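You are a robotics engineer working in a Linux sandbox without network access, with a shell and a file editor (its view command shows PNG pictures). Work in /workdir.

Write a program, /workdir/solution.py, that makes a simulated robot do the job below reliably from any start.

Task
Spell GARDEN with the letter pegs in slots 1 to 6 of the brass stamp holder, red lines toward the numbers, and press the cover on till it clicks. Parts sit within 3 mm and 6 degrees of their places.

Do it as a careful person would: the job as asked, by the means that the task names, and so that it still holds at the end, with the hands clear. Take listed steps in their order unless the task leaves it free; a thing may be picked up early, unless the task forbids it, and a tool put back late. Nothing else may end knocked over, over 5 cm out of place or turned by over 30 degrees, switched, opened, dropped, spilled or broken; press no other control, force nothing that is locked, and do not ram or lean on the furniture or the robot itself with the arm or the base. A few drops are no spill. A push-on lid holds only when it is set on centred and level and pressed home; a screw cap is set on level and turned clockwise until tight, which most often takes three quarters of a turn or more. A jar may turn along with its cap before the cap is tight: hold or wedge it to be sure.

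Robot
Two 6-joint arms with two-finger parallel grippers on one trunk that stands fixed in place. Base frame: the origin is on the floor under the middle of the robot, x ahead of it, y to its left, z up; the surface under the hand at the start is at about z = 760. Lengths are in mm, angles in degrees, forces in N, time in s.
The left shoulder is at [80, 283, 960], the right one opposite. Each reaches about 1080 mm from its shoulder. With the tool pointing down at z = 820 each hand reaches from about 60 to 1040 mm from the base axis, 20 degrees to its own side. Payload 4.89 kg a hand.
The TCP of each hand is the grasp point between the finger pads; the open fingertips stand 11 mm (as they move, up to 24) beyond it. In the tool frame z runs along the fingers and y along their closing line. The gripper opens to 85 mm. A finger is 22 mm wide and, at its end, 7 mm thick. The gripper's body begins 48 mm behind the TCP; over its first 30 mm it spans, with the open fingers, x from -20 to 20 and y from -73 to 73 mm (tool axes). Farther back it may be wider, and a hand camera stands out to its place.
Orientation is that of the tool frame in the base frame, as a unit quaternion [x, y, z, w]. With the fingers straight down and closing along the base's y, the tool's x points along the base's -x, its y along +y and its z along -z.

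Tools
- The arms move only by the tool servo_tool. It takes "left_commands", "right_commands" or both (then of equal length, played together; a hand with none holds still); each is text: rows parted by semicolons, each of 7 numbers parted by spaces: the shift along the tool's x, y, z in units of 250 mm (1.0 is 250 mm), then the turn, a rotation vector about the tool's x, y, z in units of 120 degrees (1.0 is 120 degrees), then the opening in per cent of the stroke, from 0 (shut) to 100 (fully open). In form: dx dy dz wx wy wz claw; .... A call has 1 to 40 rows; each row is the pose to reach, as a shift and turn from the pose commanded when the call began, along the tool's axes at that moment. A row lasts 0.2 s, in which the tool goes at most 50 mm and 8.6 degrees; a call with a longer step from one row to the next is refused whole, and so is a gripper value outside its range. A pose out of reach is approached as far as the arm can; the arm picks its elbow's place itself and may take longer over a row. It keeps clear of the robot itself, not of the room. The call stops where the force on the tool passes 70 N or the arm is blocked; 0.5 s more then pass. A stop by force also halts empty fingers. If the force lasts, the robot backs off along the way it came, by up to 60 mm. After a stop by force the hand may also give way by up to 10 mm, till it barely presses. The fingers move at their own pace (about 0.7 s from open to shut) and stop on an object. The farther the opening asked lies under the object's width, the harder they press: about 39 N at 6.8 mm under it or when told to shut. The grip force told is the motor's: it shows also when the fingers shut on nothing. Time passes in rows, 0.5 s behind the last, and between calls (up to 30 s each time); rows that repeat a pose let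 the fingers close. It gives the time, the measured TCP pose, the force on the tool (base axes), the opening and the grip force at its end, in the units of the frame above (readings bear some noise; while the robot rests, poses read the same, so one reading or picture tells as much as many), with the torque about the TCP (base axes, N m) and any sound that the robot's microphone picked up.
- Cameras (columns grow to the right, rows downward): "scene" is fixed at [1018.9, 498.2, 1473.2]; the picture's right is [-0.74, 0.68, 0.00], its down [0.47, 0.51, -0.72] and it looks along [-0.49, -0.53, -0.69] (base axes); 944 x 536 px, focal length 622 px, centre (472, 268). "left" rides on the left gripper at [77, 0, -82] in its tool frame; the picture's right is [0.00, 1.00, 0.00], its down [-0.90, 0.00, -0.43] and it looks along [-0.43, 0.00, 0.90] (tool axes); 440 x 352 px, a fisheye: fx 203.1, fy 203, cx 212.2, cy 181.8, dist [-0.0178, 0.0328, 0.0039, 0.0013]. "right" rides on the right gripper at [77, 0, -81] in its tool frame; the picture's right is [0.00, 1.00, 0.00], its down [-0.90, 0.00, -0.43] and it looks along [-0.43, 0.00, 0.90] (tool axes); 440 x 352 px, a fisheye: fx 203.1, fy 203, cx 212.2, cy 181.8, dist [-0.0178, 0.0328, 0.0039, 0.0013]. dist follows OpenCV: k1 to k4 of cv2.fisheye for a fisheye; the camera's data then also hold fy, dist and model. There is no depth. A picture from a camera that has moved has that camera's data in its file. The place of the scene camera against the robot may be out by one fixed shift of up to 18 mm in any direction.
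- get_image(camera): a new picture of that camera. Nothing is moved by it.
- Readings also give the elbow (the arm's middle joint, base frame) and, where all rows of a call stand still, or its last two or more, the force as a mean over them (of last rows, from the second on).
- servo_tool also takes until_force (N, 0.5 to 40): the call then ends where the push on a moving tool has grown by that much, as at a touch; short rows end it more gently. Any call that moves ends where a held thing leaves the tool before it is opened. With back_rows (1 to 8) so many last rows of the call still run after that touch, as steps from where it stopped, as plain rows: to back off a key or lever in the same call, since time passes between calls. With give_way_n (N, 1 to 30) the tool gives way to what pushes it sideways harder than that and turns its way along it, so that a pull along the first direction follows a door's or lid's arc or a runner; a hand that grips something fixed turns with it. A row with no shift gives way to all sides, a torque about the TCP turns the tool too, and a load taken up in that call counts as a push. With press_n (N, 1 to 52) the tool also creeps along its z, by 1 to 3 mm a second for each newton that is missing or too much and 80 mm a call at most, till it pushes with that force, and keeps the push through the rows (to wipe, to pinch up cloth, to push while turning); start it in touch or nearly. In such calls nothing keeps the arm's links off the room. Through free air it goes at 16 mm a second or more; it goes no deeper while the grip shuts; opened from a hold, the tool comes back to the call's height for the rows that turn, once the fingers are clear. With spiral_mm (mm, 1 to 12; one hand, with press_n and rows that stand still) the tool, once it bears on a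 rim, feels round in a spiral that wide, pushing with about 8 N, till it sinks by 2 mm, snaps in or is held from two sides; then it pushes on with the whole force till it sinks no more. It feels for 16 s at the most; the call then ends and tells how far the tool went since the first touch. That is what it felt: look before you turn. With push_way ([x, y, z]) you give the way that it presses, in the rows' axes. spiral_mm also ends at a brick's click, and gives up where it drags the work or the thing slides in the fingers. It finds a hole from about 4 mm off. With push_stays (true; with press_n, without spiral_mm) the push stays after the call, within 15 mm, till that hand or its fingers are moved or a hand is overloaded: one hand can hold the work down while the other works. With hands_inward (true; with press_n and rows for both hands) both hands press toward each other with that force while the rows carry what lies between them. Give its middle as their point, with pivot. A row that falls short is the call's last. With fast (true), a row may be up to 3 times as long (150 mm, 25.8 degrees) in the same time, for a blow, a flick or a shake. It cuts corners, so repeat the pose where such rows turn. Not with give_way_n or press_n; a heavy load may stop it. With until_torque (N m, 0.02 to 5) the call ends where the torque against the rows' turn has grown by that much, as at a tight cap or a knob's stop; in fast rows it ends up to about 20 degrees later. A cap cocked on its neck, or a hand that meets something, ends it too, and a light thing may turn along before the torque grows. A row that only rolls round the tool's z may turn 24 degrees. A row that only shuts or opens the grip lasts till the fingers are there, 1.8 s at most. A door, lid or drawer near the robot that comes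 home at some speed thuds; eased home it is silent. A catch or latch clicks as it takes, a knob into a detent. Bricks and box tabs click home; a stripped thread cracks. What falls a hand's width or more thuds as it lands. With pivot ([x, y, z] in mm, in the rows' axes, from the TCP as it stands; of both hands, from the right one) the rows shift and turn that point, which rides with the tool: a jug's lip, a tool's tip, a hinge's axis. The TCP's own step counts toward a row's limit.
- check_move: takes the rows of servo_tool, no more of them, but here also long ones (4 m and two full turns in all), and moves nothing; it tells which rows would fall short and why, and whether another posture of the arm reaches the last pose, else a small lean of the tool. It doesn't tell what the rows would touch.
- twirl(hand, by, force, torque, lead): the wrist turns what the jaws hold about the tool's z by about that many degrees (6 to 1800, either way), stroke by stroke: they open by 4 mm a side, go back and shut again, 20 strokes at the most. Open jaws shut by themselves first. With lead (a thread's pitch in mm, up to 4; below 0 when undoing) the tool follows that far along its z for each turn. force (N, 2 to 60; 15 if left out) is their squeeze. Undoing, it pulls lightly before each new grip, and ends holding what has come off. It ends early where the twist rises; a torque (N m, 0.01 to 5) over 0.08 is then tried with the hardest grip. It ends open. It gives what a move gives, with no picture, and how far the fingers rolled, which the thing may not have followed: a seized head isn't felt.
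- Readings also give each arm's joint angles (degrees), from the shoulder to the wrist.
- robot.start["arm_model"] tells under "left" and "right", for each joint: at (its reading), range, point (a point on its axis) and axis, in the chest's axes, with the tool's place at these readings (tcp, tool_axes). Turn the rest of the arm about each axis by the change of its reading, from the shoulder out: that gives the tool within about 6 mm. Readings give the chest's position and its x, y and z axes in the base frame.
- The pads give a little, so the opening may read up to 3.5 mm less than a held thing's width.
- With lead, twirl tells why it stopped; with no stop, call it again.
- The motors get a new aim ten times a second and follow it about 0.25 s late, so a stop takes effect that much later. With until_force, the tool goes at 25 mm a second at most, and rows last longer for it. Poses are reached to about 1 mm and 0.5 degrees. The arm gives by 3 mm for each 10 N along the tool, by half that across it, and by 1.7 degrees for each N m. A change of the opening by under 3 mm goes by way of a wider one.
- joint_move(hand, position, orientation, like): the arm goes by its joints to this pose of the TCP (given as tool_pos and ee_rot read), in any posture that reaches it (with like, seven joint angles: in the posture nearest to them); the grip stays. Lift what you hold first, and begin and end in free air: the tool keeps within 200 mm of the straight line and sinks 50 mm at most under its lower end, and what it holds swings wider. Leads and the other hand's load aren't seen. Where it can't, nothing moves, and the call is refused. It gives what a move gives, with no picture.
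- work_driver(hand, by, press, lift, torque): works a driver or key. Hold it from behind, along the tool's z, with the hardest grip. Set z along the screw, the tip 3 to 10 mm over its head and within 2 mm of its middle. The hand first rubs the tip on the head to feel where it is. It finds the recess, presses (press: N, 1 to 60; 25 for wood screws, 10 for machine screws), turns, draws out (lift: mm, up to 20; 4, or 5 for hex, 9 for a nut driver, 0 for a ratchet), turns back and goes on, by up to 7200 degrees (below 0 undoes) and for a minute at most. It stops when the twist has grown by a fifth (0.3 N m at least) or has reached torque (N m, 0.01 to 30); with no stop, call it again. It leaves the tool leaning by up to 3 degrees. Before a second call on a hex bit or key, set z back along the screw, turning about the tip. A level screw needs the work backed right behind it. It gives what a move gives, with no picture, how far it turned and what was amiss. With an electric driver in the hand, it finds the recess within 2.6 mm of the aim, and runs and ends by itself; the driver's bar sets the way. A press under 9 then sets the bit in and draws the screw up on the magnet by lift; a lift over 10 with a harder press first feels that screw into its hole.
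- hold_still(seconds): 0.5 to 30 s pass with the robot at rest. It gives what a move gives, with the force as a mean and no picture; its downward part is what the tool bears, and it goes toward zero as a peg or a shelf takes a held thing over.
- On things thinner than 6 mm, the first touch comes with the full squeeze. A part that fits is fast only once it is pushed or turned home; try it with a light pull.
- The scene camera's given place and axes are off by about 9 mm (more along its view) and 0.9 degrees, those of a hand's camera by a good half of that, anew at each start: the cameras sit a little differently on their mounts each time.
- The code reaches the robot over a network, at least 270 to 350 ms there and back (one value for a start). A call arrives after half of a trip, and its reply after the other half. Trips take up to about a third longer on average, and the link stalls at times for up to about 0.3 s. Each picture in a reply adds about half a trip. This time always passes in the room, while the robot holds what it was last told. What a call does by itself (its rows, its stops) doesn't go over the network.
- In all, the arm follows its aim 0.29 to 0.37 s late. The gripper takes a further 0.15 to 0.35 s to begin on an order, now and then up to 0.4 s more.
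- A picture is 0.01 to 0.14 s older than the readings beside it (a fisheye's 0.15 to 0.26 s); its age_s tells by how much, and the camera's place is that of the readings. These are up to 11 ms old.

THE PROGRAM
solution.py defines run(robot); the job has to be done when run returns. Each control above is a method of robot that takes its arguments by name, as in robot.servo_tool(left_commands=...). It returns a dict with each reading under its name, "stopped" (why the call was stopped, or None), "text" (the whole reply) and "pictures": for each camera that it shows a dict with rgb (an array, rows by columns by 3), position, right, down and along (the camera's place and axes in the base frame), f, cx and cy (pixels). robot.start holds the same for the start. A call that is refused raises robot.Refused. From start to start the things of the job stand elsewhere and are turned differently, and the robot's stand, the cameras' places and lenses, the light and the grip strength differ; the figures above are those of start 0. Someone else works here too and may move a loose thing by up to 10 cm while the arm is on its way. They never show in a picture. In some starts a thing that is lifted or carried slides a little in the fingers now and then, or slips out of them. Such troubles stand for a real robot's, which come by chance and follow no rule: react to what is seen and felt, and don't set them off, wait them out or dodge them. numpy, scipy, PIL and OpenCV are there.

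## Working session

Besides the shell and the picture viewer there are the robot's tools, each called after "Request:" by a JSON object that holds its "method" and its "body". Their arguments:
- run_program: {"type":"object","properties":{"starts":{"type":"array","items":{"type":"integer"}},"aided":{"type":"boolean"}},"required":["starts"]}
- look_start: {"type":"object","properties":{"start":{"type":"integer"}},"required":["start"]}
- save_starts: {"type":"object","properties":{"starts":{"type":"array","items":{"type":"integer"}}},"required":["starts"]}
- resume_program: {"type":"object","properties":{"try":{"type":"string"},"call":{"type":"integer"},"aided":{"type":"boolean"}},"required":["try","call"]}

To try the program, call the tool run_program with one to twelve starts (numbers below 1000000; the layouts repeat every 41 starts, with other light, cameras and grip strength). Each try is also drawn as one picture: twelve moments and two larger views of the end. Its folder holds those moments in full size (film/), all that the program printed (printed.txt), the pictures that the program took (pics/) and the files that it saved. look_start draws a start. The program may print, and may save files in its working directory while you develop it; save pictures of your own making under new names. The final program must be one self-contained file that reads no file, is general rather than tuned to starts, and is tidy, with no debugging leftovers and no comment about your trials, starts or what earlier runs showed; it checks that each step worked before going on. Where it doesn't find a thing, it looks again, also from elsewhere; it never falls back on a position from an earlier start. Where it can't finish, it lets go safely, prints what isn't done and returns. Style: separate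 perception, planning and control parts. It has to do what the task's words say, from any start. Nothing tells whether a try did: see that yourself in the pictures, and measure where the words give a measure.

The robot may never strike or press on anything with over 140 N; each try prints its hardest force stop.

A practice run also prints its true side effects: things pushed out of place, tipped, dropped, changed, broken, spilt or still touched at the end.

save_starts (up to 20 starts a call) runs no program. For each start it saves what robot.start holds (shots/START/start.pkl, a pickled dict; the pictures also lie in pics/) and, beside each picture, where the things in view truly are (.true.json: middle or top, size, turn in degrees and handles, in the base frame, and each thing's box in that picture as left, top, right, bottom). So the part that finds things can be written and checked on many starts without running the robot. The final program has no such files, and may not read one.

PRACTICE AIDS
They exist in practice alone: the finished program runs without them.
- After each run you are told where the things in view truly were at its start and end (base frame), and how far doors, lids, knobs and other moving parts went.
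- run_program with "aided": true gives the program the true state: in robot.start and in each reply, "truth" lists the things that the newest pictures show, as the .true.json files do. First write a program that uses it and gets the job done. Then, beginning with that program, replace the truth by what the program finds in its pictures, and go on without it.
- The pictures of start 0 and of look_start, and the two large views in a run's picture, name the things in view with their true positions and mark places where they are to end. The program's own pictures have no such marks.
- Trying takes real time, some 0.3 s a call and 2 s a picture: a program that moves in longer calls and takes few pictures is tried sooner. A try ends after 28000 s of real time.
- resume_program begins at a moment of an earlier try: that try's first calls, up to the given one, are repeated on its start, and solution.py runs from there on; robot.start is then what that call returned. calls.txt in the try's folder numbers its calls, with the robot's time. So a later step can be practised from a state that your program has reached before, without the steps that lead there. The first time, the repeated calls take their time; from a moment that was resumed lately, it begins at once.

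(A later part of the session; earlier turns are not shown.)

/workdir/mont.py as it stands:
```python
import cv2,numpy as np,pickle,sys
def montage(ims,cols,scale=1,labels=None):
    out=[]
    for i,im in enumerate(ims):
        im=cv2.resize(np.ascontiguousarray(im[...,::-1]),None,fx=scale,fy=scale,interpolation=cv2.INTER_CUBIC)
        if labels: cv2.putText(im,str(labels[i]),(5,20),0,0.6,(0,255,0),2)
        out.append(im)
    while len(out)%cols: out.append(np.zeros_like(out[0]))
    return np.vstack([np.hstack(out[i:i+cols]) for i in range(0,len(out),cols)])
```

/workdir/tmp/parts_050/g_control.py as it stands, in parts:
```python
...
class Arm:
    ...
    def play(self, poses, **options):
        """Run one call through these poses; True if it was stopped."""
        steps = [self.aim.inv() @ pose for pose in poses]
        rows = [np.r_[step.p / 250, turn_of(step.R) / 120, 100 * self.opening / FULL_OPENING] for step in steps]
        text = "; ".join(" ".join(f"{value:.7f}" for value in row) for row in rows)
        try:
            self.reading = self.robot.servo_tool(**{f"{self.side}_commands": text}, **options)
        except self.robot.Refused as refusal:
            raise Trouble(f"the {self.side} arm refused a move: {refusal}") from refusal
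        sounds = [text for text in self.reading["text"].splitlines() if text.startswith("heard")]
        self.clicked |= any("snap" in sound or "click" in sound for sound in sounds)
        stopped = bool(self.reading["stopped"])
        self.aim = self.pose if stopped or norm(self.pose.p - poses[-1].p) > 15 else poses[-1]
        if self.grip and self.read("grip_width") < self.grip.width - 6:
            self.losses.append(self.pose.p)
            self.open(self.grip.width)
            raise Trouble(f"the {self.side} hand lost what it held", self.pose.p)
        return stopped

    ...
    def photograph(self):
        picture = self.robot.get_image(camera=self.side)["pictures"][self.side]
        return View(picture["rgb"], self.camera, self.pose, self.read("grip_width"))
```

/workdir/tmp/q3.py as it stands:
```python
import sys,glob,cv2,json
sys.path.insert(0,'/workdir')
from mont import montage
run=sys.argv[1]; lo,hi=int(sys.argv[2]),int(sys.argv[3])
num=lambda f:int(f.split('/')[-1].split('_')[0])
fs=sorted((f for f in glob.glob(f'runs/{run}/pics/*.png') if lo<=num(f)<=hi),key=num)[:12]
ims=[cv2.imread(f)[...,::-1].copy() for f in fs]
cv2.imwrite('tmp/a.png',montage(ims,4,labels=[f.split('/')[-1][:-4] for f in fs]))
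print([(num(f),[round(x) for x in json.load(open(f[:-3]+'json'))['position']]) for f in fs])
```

View /workdir/tmp/a.png

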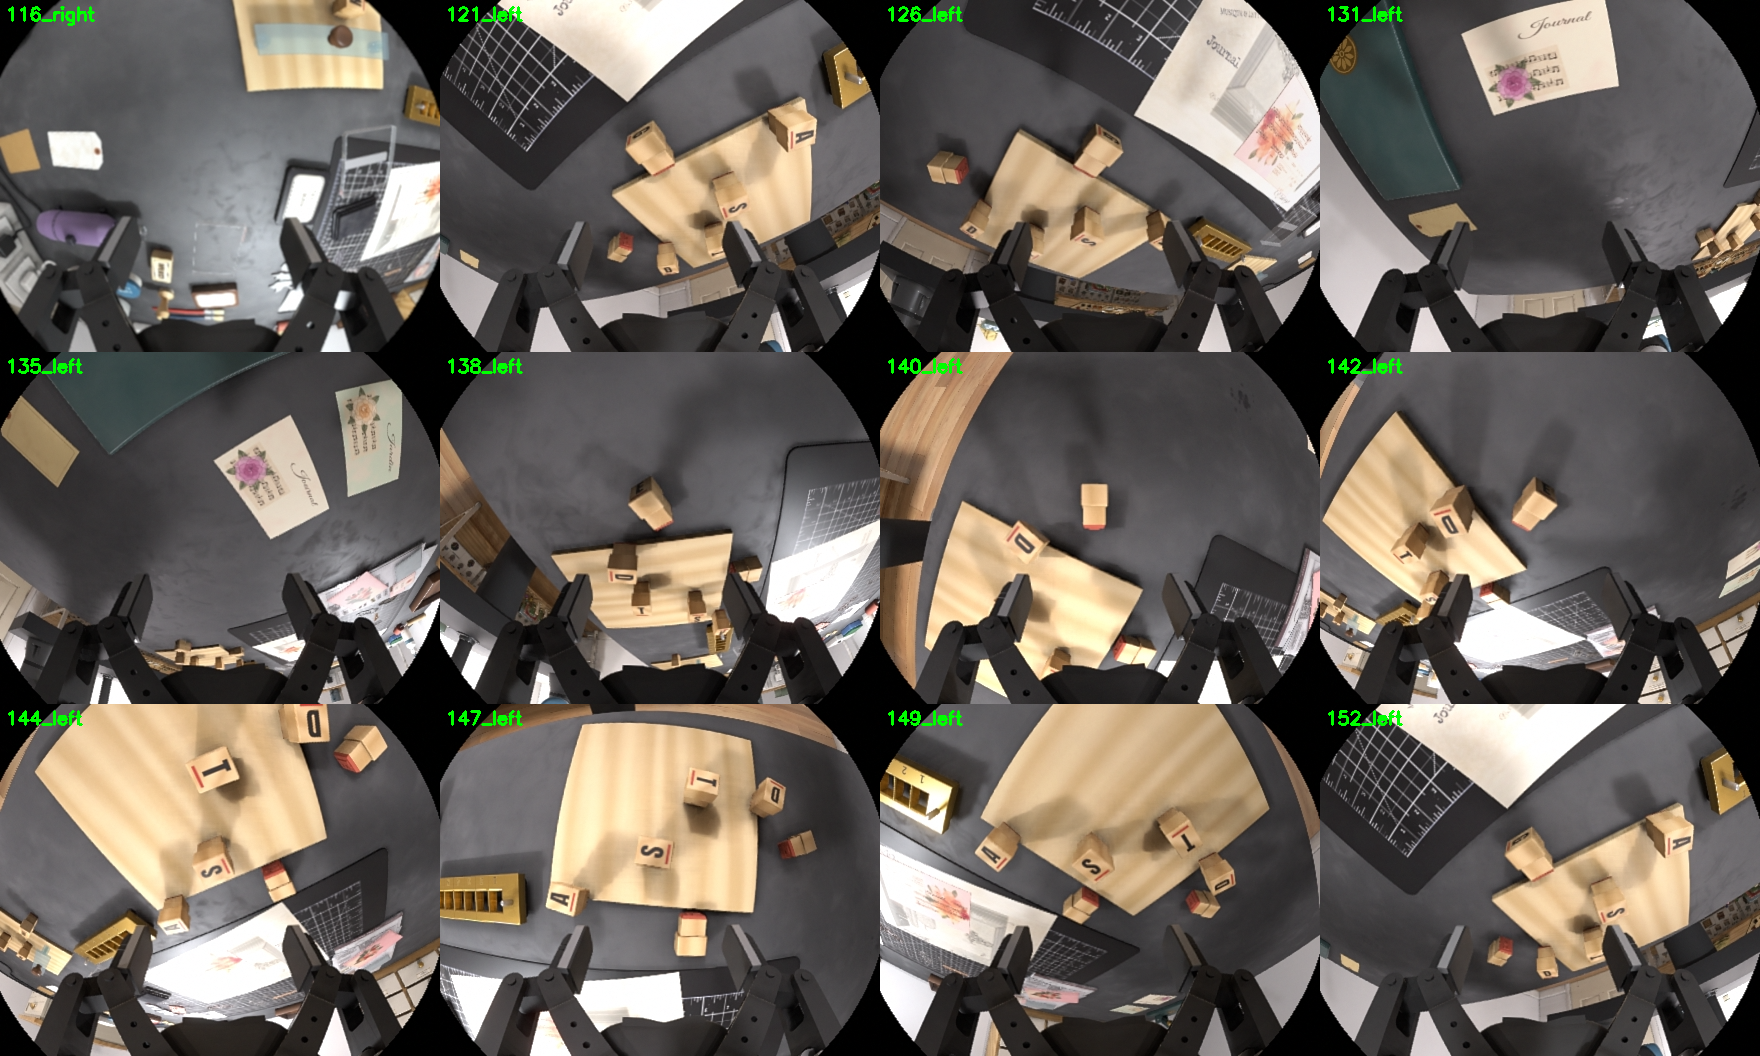

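```bash
cd /workdir; python tmp/q3.py 051_start3013 153 260; sed -n 150,260p runs/051_start3013/calls.txt | tr '\n' ';' | sed 's/servo_tool/m/g; s/get_image/PIC/g'; ls runs/051_start3013/pics/*.png | xargs -n1 basename | sort -n | sed -n 70,125p | tr '\n' ' '
```

```text
[(157, [802, 218, 906]), (162, [507, -132, 921]), (164, [605, -184, 942]), (166, [511, -235, 919]), (170, [630, 124, 923]), (172, [719, 77, 942]), (174, [627, 27, 925]), (177, [480, -291, 926]), (180, [572, -345, 940]), (182, [482, -396, 927]), (184, [531, -253, 927]), (186, [624, -306, 940])]
150 411.4 s PIC;151 416.6 s m;152 417.1 s PIC;153 421.5 s m;154 421.9 s PIC;155 426.7 s m;156 427.1 s PIC;157 431.2 s m;158 434.8 s m;159 435.2 s PIC;160 439.8 s m;161 440.2 s PIC;162 445.0 s m;163 445.4 s PIC;164 451.1 s m;165 451.4 s PIC;166 456.1 s m;167 456.5 s PIC;168 461.4 s m;169 461.8 s PIC;170 468.2 s m;171 470.8 s m;172 471.3 s PIC;173 476.1 s m;174 476.5 s PIC;175 481.5 s m;176 481.9 s PIC;177 487.7 s m;178 488.1 s PIC;179 492.8 s m;180 494.7 s m;181 500.1 s m;182 502.7 s m;183 506.7 s m;184 508.3 s m;185 510.4 s m;186 515.6 s m;187 518.0 s m;188 518.4 s PIC;189 523.0 s m;190 523.4 s PIC;191 528.2 s m;192 528.6 s PIC;193 534.5 s m;194 534.9 s PIC;195 539.6 s m;196 541.3 s m;197 546.0 s m;198 547.7 s m;199 550.7 s m;200 551.0 s PIC;201 553.3 s m;202 553.7 s PIC;203 556.0 s m;204 556.3 s PIC;205 563.9 s m;206 565.7 s m;207 566.1 s PIC;208 570.8 s m;209 571.2 s PIC;210 576.3 s m;211 576.7 s PIC;212 582.2 s m;213 586.7 s m;214 587.0 s PIC;215 591.5 s m;216 591.9 s PIC;217 596.7 s m;218 597.1 s PIC;219 603.2 s m;220 607.8 s m;221 608.2 s PIC;222 611.7 s m;223 612.1 s PIC;224 616.0 s m;225 616.3 s PIC;226 620.1 s m;227 620.4 s PIC;228 624.1 s m;229 624.5 s PIC;230 627.9 s m;231 628.3 s PIC;232 631.9 s m;233 636.2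 s m;234 636.6 s PIC;235 640.4 s m;236 640.8 s PIC;237 644.4 s m;238 644.9 s PIC;239 648.6 s m;240 648.9 s PIC;241 652.6 s m;242 653.0 s PIC;243 680.8 s m;244 686.1 s m;245 688.1 s m;246 688.5 s PIC;247 693.1 s m;248 693.5 s PIC;249 698.5 s m;250 698.9 s PIC;251 703.4 s m;252 703.8 s PIC;253 708.7 s m;254 709.1 s PIC;255 714.2 s m;256 714.6 s PIC;257 720.0 s m;258 720.4 s PIC;259 723.7 s m;260 724.0 s PIC;192_left.png 194_left.png 196_left.png 198_left.png 201_left.png 203_left.png 206_left.png 208_left.png 211_left.png 213_left.png 224_left.png 226_left.png 228_left.png 230_left.png 237_left.png 239_left.png 241_left.png 244_left.png 247_left.png 249_left.png 252_right.png 254_right.png 256_right.png 260_left.png 262_left.png 264_left.png 266_left.png 268_left.png 270_left.png 274_right.png 276_right.png 278_right.png 280_right.png 282_right.png 287_left.png 289_left.png 291_left.png 293_left.png 295_left.png 297_left.png 300_left.png 302_left.png 304_left.png 306_left.png 308_left.png 310_left.png 313_right.png 315_right.png 317_right.png 319_right.png 322_right.png 324_right.png 326_right.png 329_right.png 331_right.png 336_left.png 
```

View /workdir/tmp/a.png

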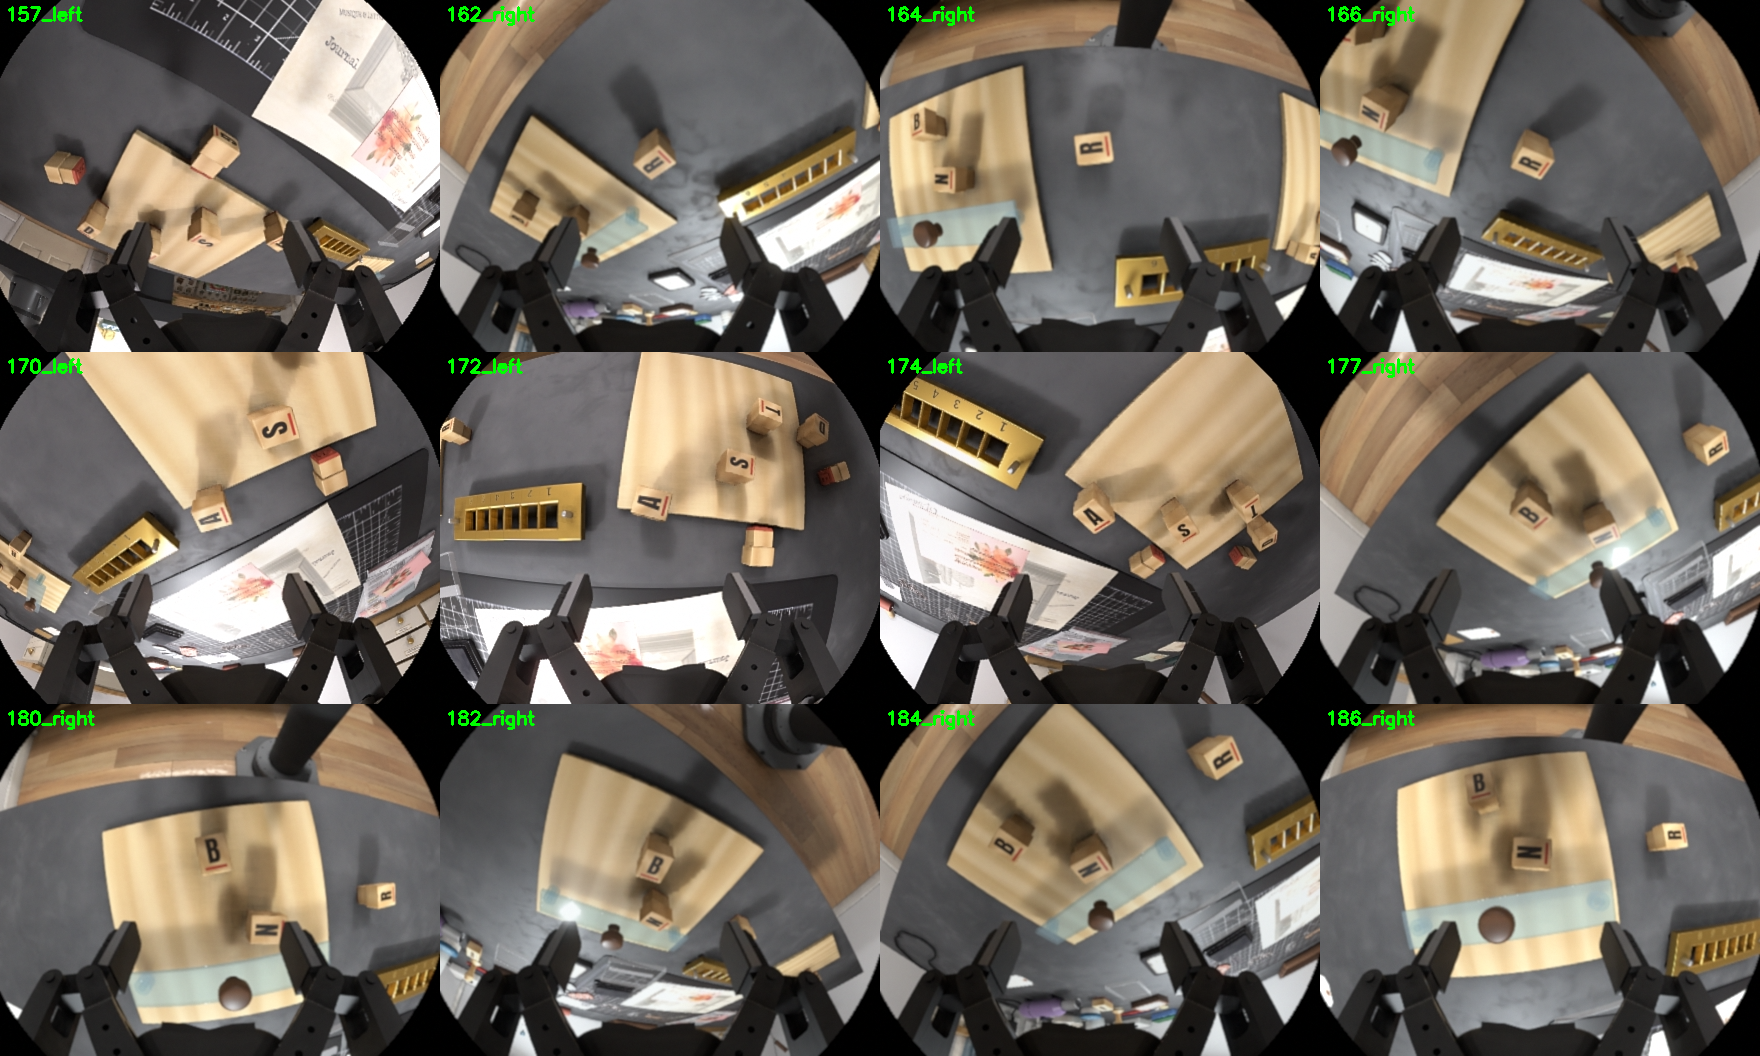

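```bash
cd /workdir; python tmp/q3.py 051_start3013 211 249
```

```text
[(211, [578, 344, 910]), (213, [673, 178, 932]), (224, [520, 93, 917]), (226, [608, 141, 940]), (228, [598, 38, 917]), (230, [518, -6, 888]), (237, [512, -5, 1001]), (239, [631, 57, 1001]), (241, [511, 116, 1001]), (244, [661, 193, 914]), (247, [581, 131, 941]), (249, [576, 237, 913])]
```

View /workdir/tmp/a.png

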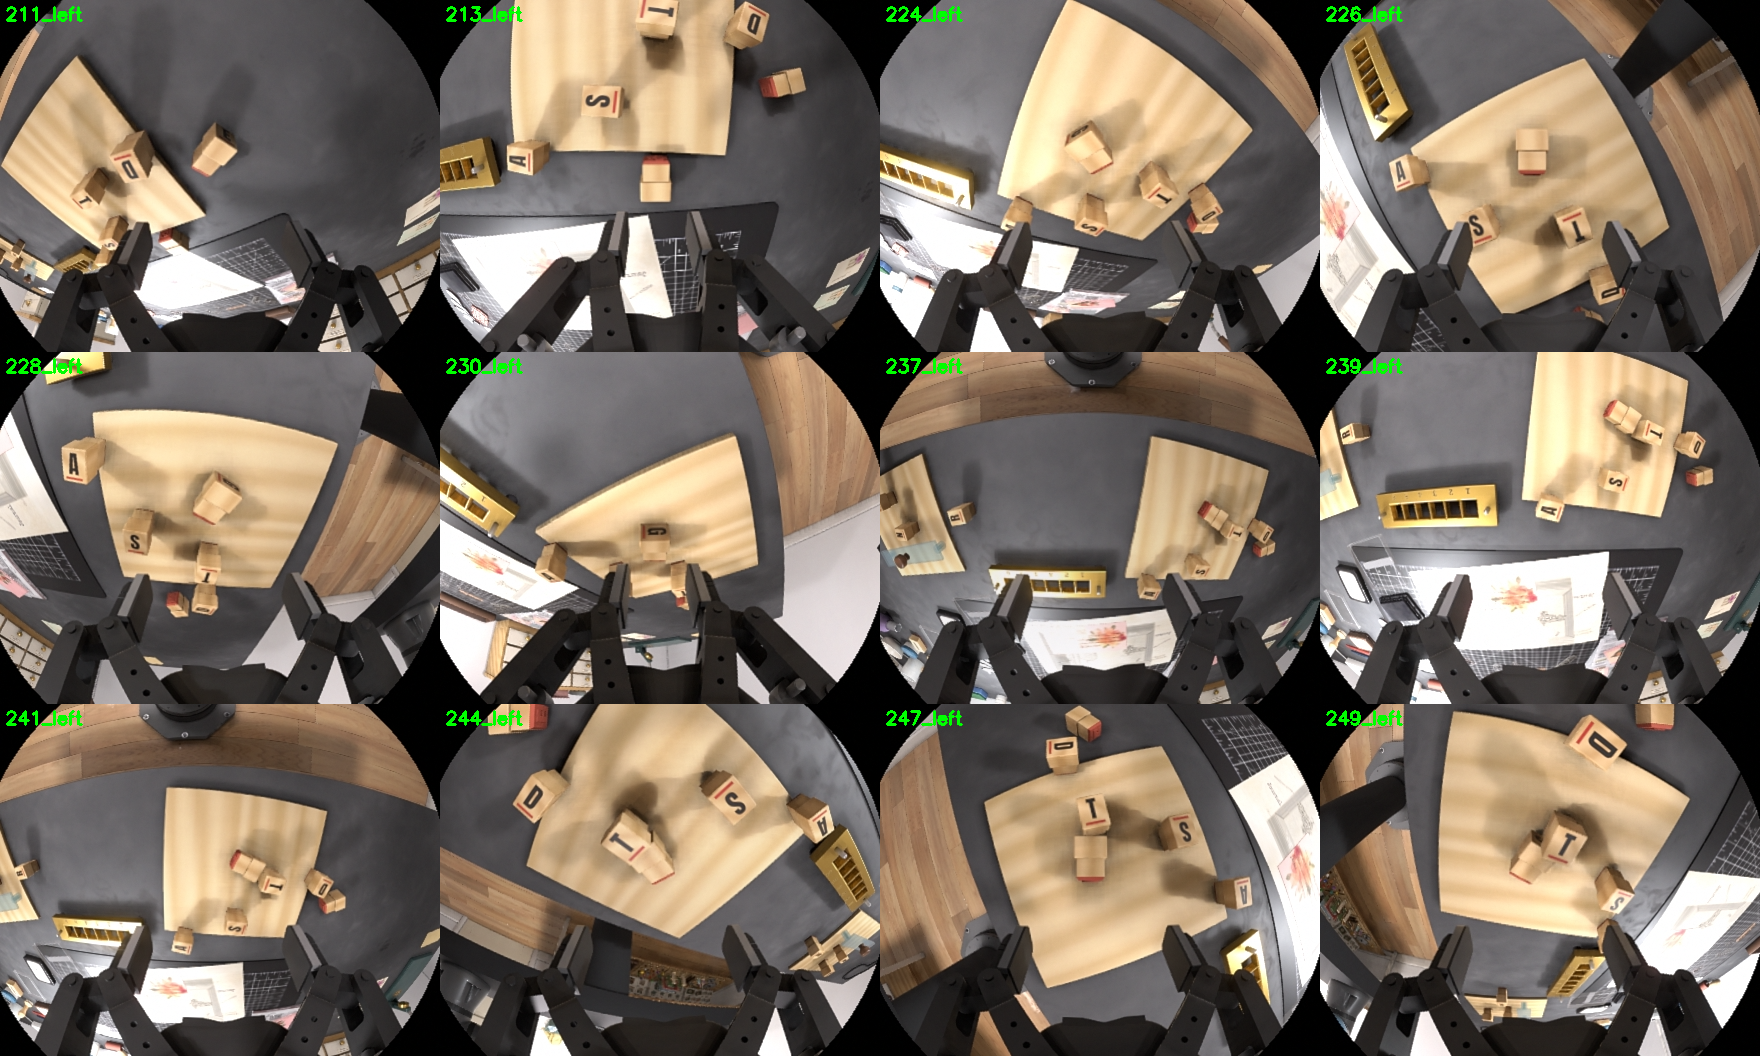

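```bash
cd /workdir; ls; cat runs/051_start3020/printed.txt; cat runs/051_start3020/calls.txt | head -150
```

```text
__pycache__
build.sh
buildf.sh
check.py
crop.py
debug_tail.py
dev.py
ed.py
explib.py
faults.py
lab.py
measure.py
mkexp.py
mont.py
parts
pics
rep.py
runs
shots
solution.py
src
start0
t1.py
t10.py
t11.py
t12.py
t13.py
t14.py
t15.py
t16.py
t17.py
t18.py
t19.py
t2.py
t20.py
t21.py
t22.py
t23.py
t24.py
t25.py
t26.py
t27.py
t28.py
t29.py
t3.py
t30.py
t31.py
t32.py
t33.py
t34.py
t35.py
t36.py
t37.py
t38.py
t39.py
t4.py
t40.py
t41.py
t42.py
t43.py
t44.py
t45.py
t46.py
t47.py
t48.py
t49.py
t5.py
t50.py
t51.py
t52.py
t53.py
t54.py
t55.py
t56.py
t57.py
t58.py
t59.py
t6.py
t60.py
t61.py
t62.py
t63.py
t64.py
t65.py
t66.py
t67.py
t7.py
t8.py
t9.py
tmp
truth.py
vis0.py
set_letter: the right hand lost what it held
set_letter: the peg R is not to be seen
set_letter: the peg R is not to be seen
set_letter: the peg R is not to be seen
set_letter: the peg R is not to be seen
set_letter: the peg R is not to be seen
set_letter: the peg R is not to be seen
set_letter: the peg R is not to be seen
set_letter: the peg R is not to be seen
set_letter: the peg R is not to be seen
set_letter: the peg R is not to be seen
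set_letter: the peg R is not to be seen
set_letter: the peg R is not to be seen
set_letter: the peg R is not to be seen
set_letter: the peg R is not to be seen
Not done: R is not in slot 3; the cover is not on
1 3.0 s servo_tool
2 6.0 s servo_tool
3 6.3 s get_image
4 8.5 s servo_tool
5 8.9 s get_image
6 11.0 s servo_tool
7 11.3 s get_image
8 14.1 s servo_tool
9 14.4 s get_image
10 17.3 s servo_tool
11 17.6 s get_image
12 21.3 s servo_tool
13 21.6 s get_image
14 26.4 s servo_tool
15 26.6 s get_image
16 32.0 s servo_tool
17 34.6 s servo_tool
18 34.9 s get_image
19 40.9 s servo_tool
20 41.2 s get_image
21 43.8 s servo_tool
22 44.1 s get_image
23 46.6 s servo_tool
24 46.9 s get_image
25 49.5 s servo_tool
26 49.8 s get_image
27 52.4 s servo_tool
28 52.7 s get_image
29 55.2 s servo_tool
30 55.5 s get_image
31 57.9 s servo_tool
32 61.6 s servo_tool
33 62.0 s get_image
34 64.1 s servo_tool
35 64.4 s get_image
36 67.1 s servo_tool
37 67.4 s get_image
38 70.4 s servo_tool
39 70.7 s get_image
40 74.4 s servo_tool
41 74.7 s get_image
42 79.4 s servo_tool
43 79.8 s get_image
44 85.2 s servo_tool
45 87.7 s servo_tool
46 88.0 s get_image
47 94.5 s servo_tool
48 94.8 s get_image
49 97.4 s servo_tool
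50 97.7 s get_image
51 100.2 s servo_tool
52 100.5 s get_image
53 103.0 s servo_tool
54 103.3 s get_image
55 132.0 s servo_tool
56 135.3 s servo_tool
57 135.6 s get_image
58 138.7 s servo_tool
59 140.4 s servo_tool
60 144.8 s servo_tool
61 145.2 s get_image
62 148.4 s servo_tool
63 148.7 s get_image
64 150.5 s servo_tool
65 153.8 s servo_tool
66 155.8 s servo_tool
67 157.5 s servo_tool
68 157.8 s get_image
69 163.0 s servo_tool
70 168.2 s servo_tool
71 169.9 s servo_tool
72 170.2 s get_image
73 173.3 s servo_tool
74 174.8 s servo_tool
75 180.0 s servo_tool
76 181.9 s servo_tool
77 182.2 s get_image
78 185.4 s servo_tool
79 185.8 s get_image
80 187.6 s servo_tool
81 191.0 s servo_tool
82 192.6 s servo_tool
83 194.3 s servo_tool
84 194.6 s get_image
85 200.1 s servo_tool
86 202.4 s servo_tool
87 202.8 s get_image
88 208.1 s servo_tool
89 213.3 s servo_tool
90 216.0 s servo_tool
91 216.4 s get_image
92 221.1 s servo_tool
93 221.5 s get_image
94 229.5 s servo_tool
95 229.8 s get_image
96 234.6 s servo_tool
97 234.9 s get_image
98 239.9 s servo_tool
99 240.2 s get_image
100 245.0 s servo_tool
101 245.3 s get_image
102 250.0 s servo_tool
103 250.3 s get_image
104 255.3 s servo_tool
105 255.7 s get_image
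106 261.6 s servo_tool
107 263.1 s servo_tool
108 267.1 s servo_tool
109 267.5 s get_image
110 272.3 s servo_tool
111 272.6 s get_image
112 278.5 s servo_tool
113 283.5 s servo_tool
114 283.8 s get_image
115 288.6 s servo_tool
116 290.3 s servo_tool
117 295.6 s servo_tool
118 298.5 s servo_tool
119 300.1 s servo_tool
120 304.0 s servo_tool
121 304.3 s get_image
122 306.6 s servo_tool
123 306.9 s get_image
124 309.1 s servo_tool
125 309.4 s get_image
126 313.5 s servo_tool
127 317.4 s servo_tool
128 317.8 s get_image
129 320.3 s servo_tool
130 320.6 s get_image
131 323.6 s servo_tool
132 323.9 s get_image
133 326.6 s servo_tool
134 326.9 s get_image
135 329.6 s servo_tool
136 329.9 s get_image
137 332.5 s servo_tool
138 332.8 s get_image
139 335.7 s servo_tool
140 339.3 s servo_tool
141 339.6 s get_image
142 342.6 s servo_tool
143 342.9 s get_image
144 345.7 s servo_tool
145 346.0 s get_image
146 348.7 s servo_tool
147 349.1 s get_image
148 351.8 s servo_tool
149 352.1 s get_image
150 379.6 s servo_tool
```

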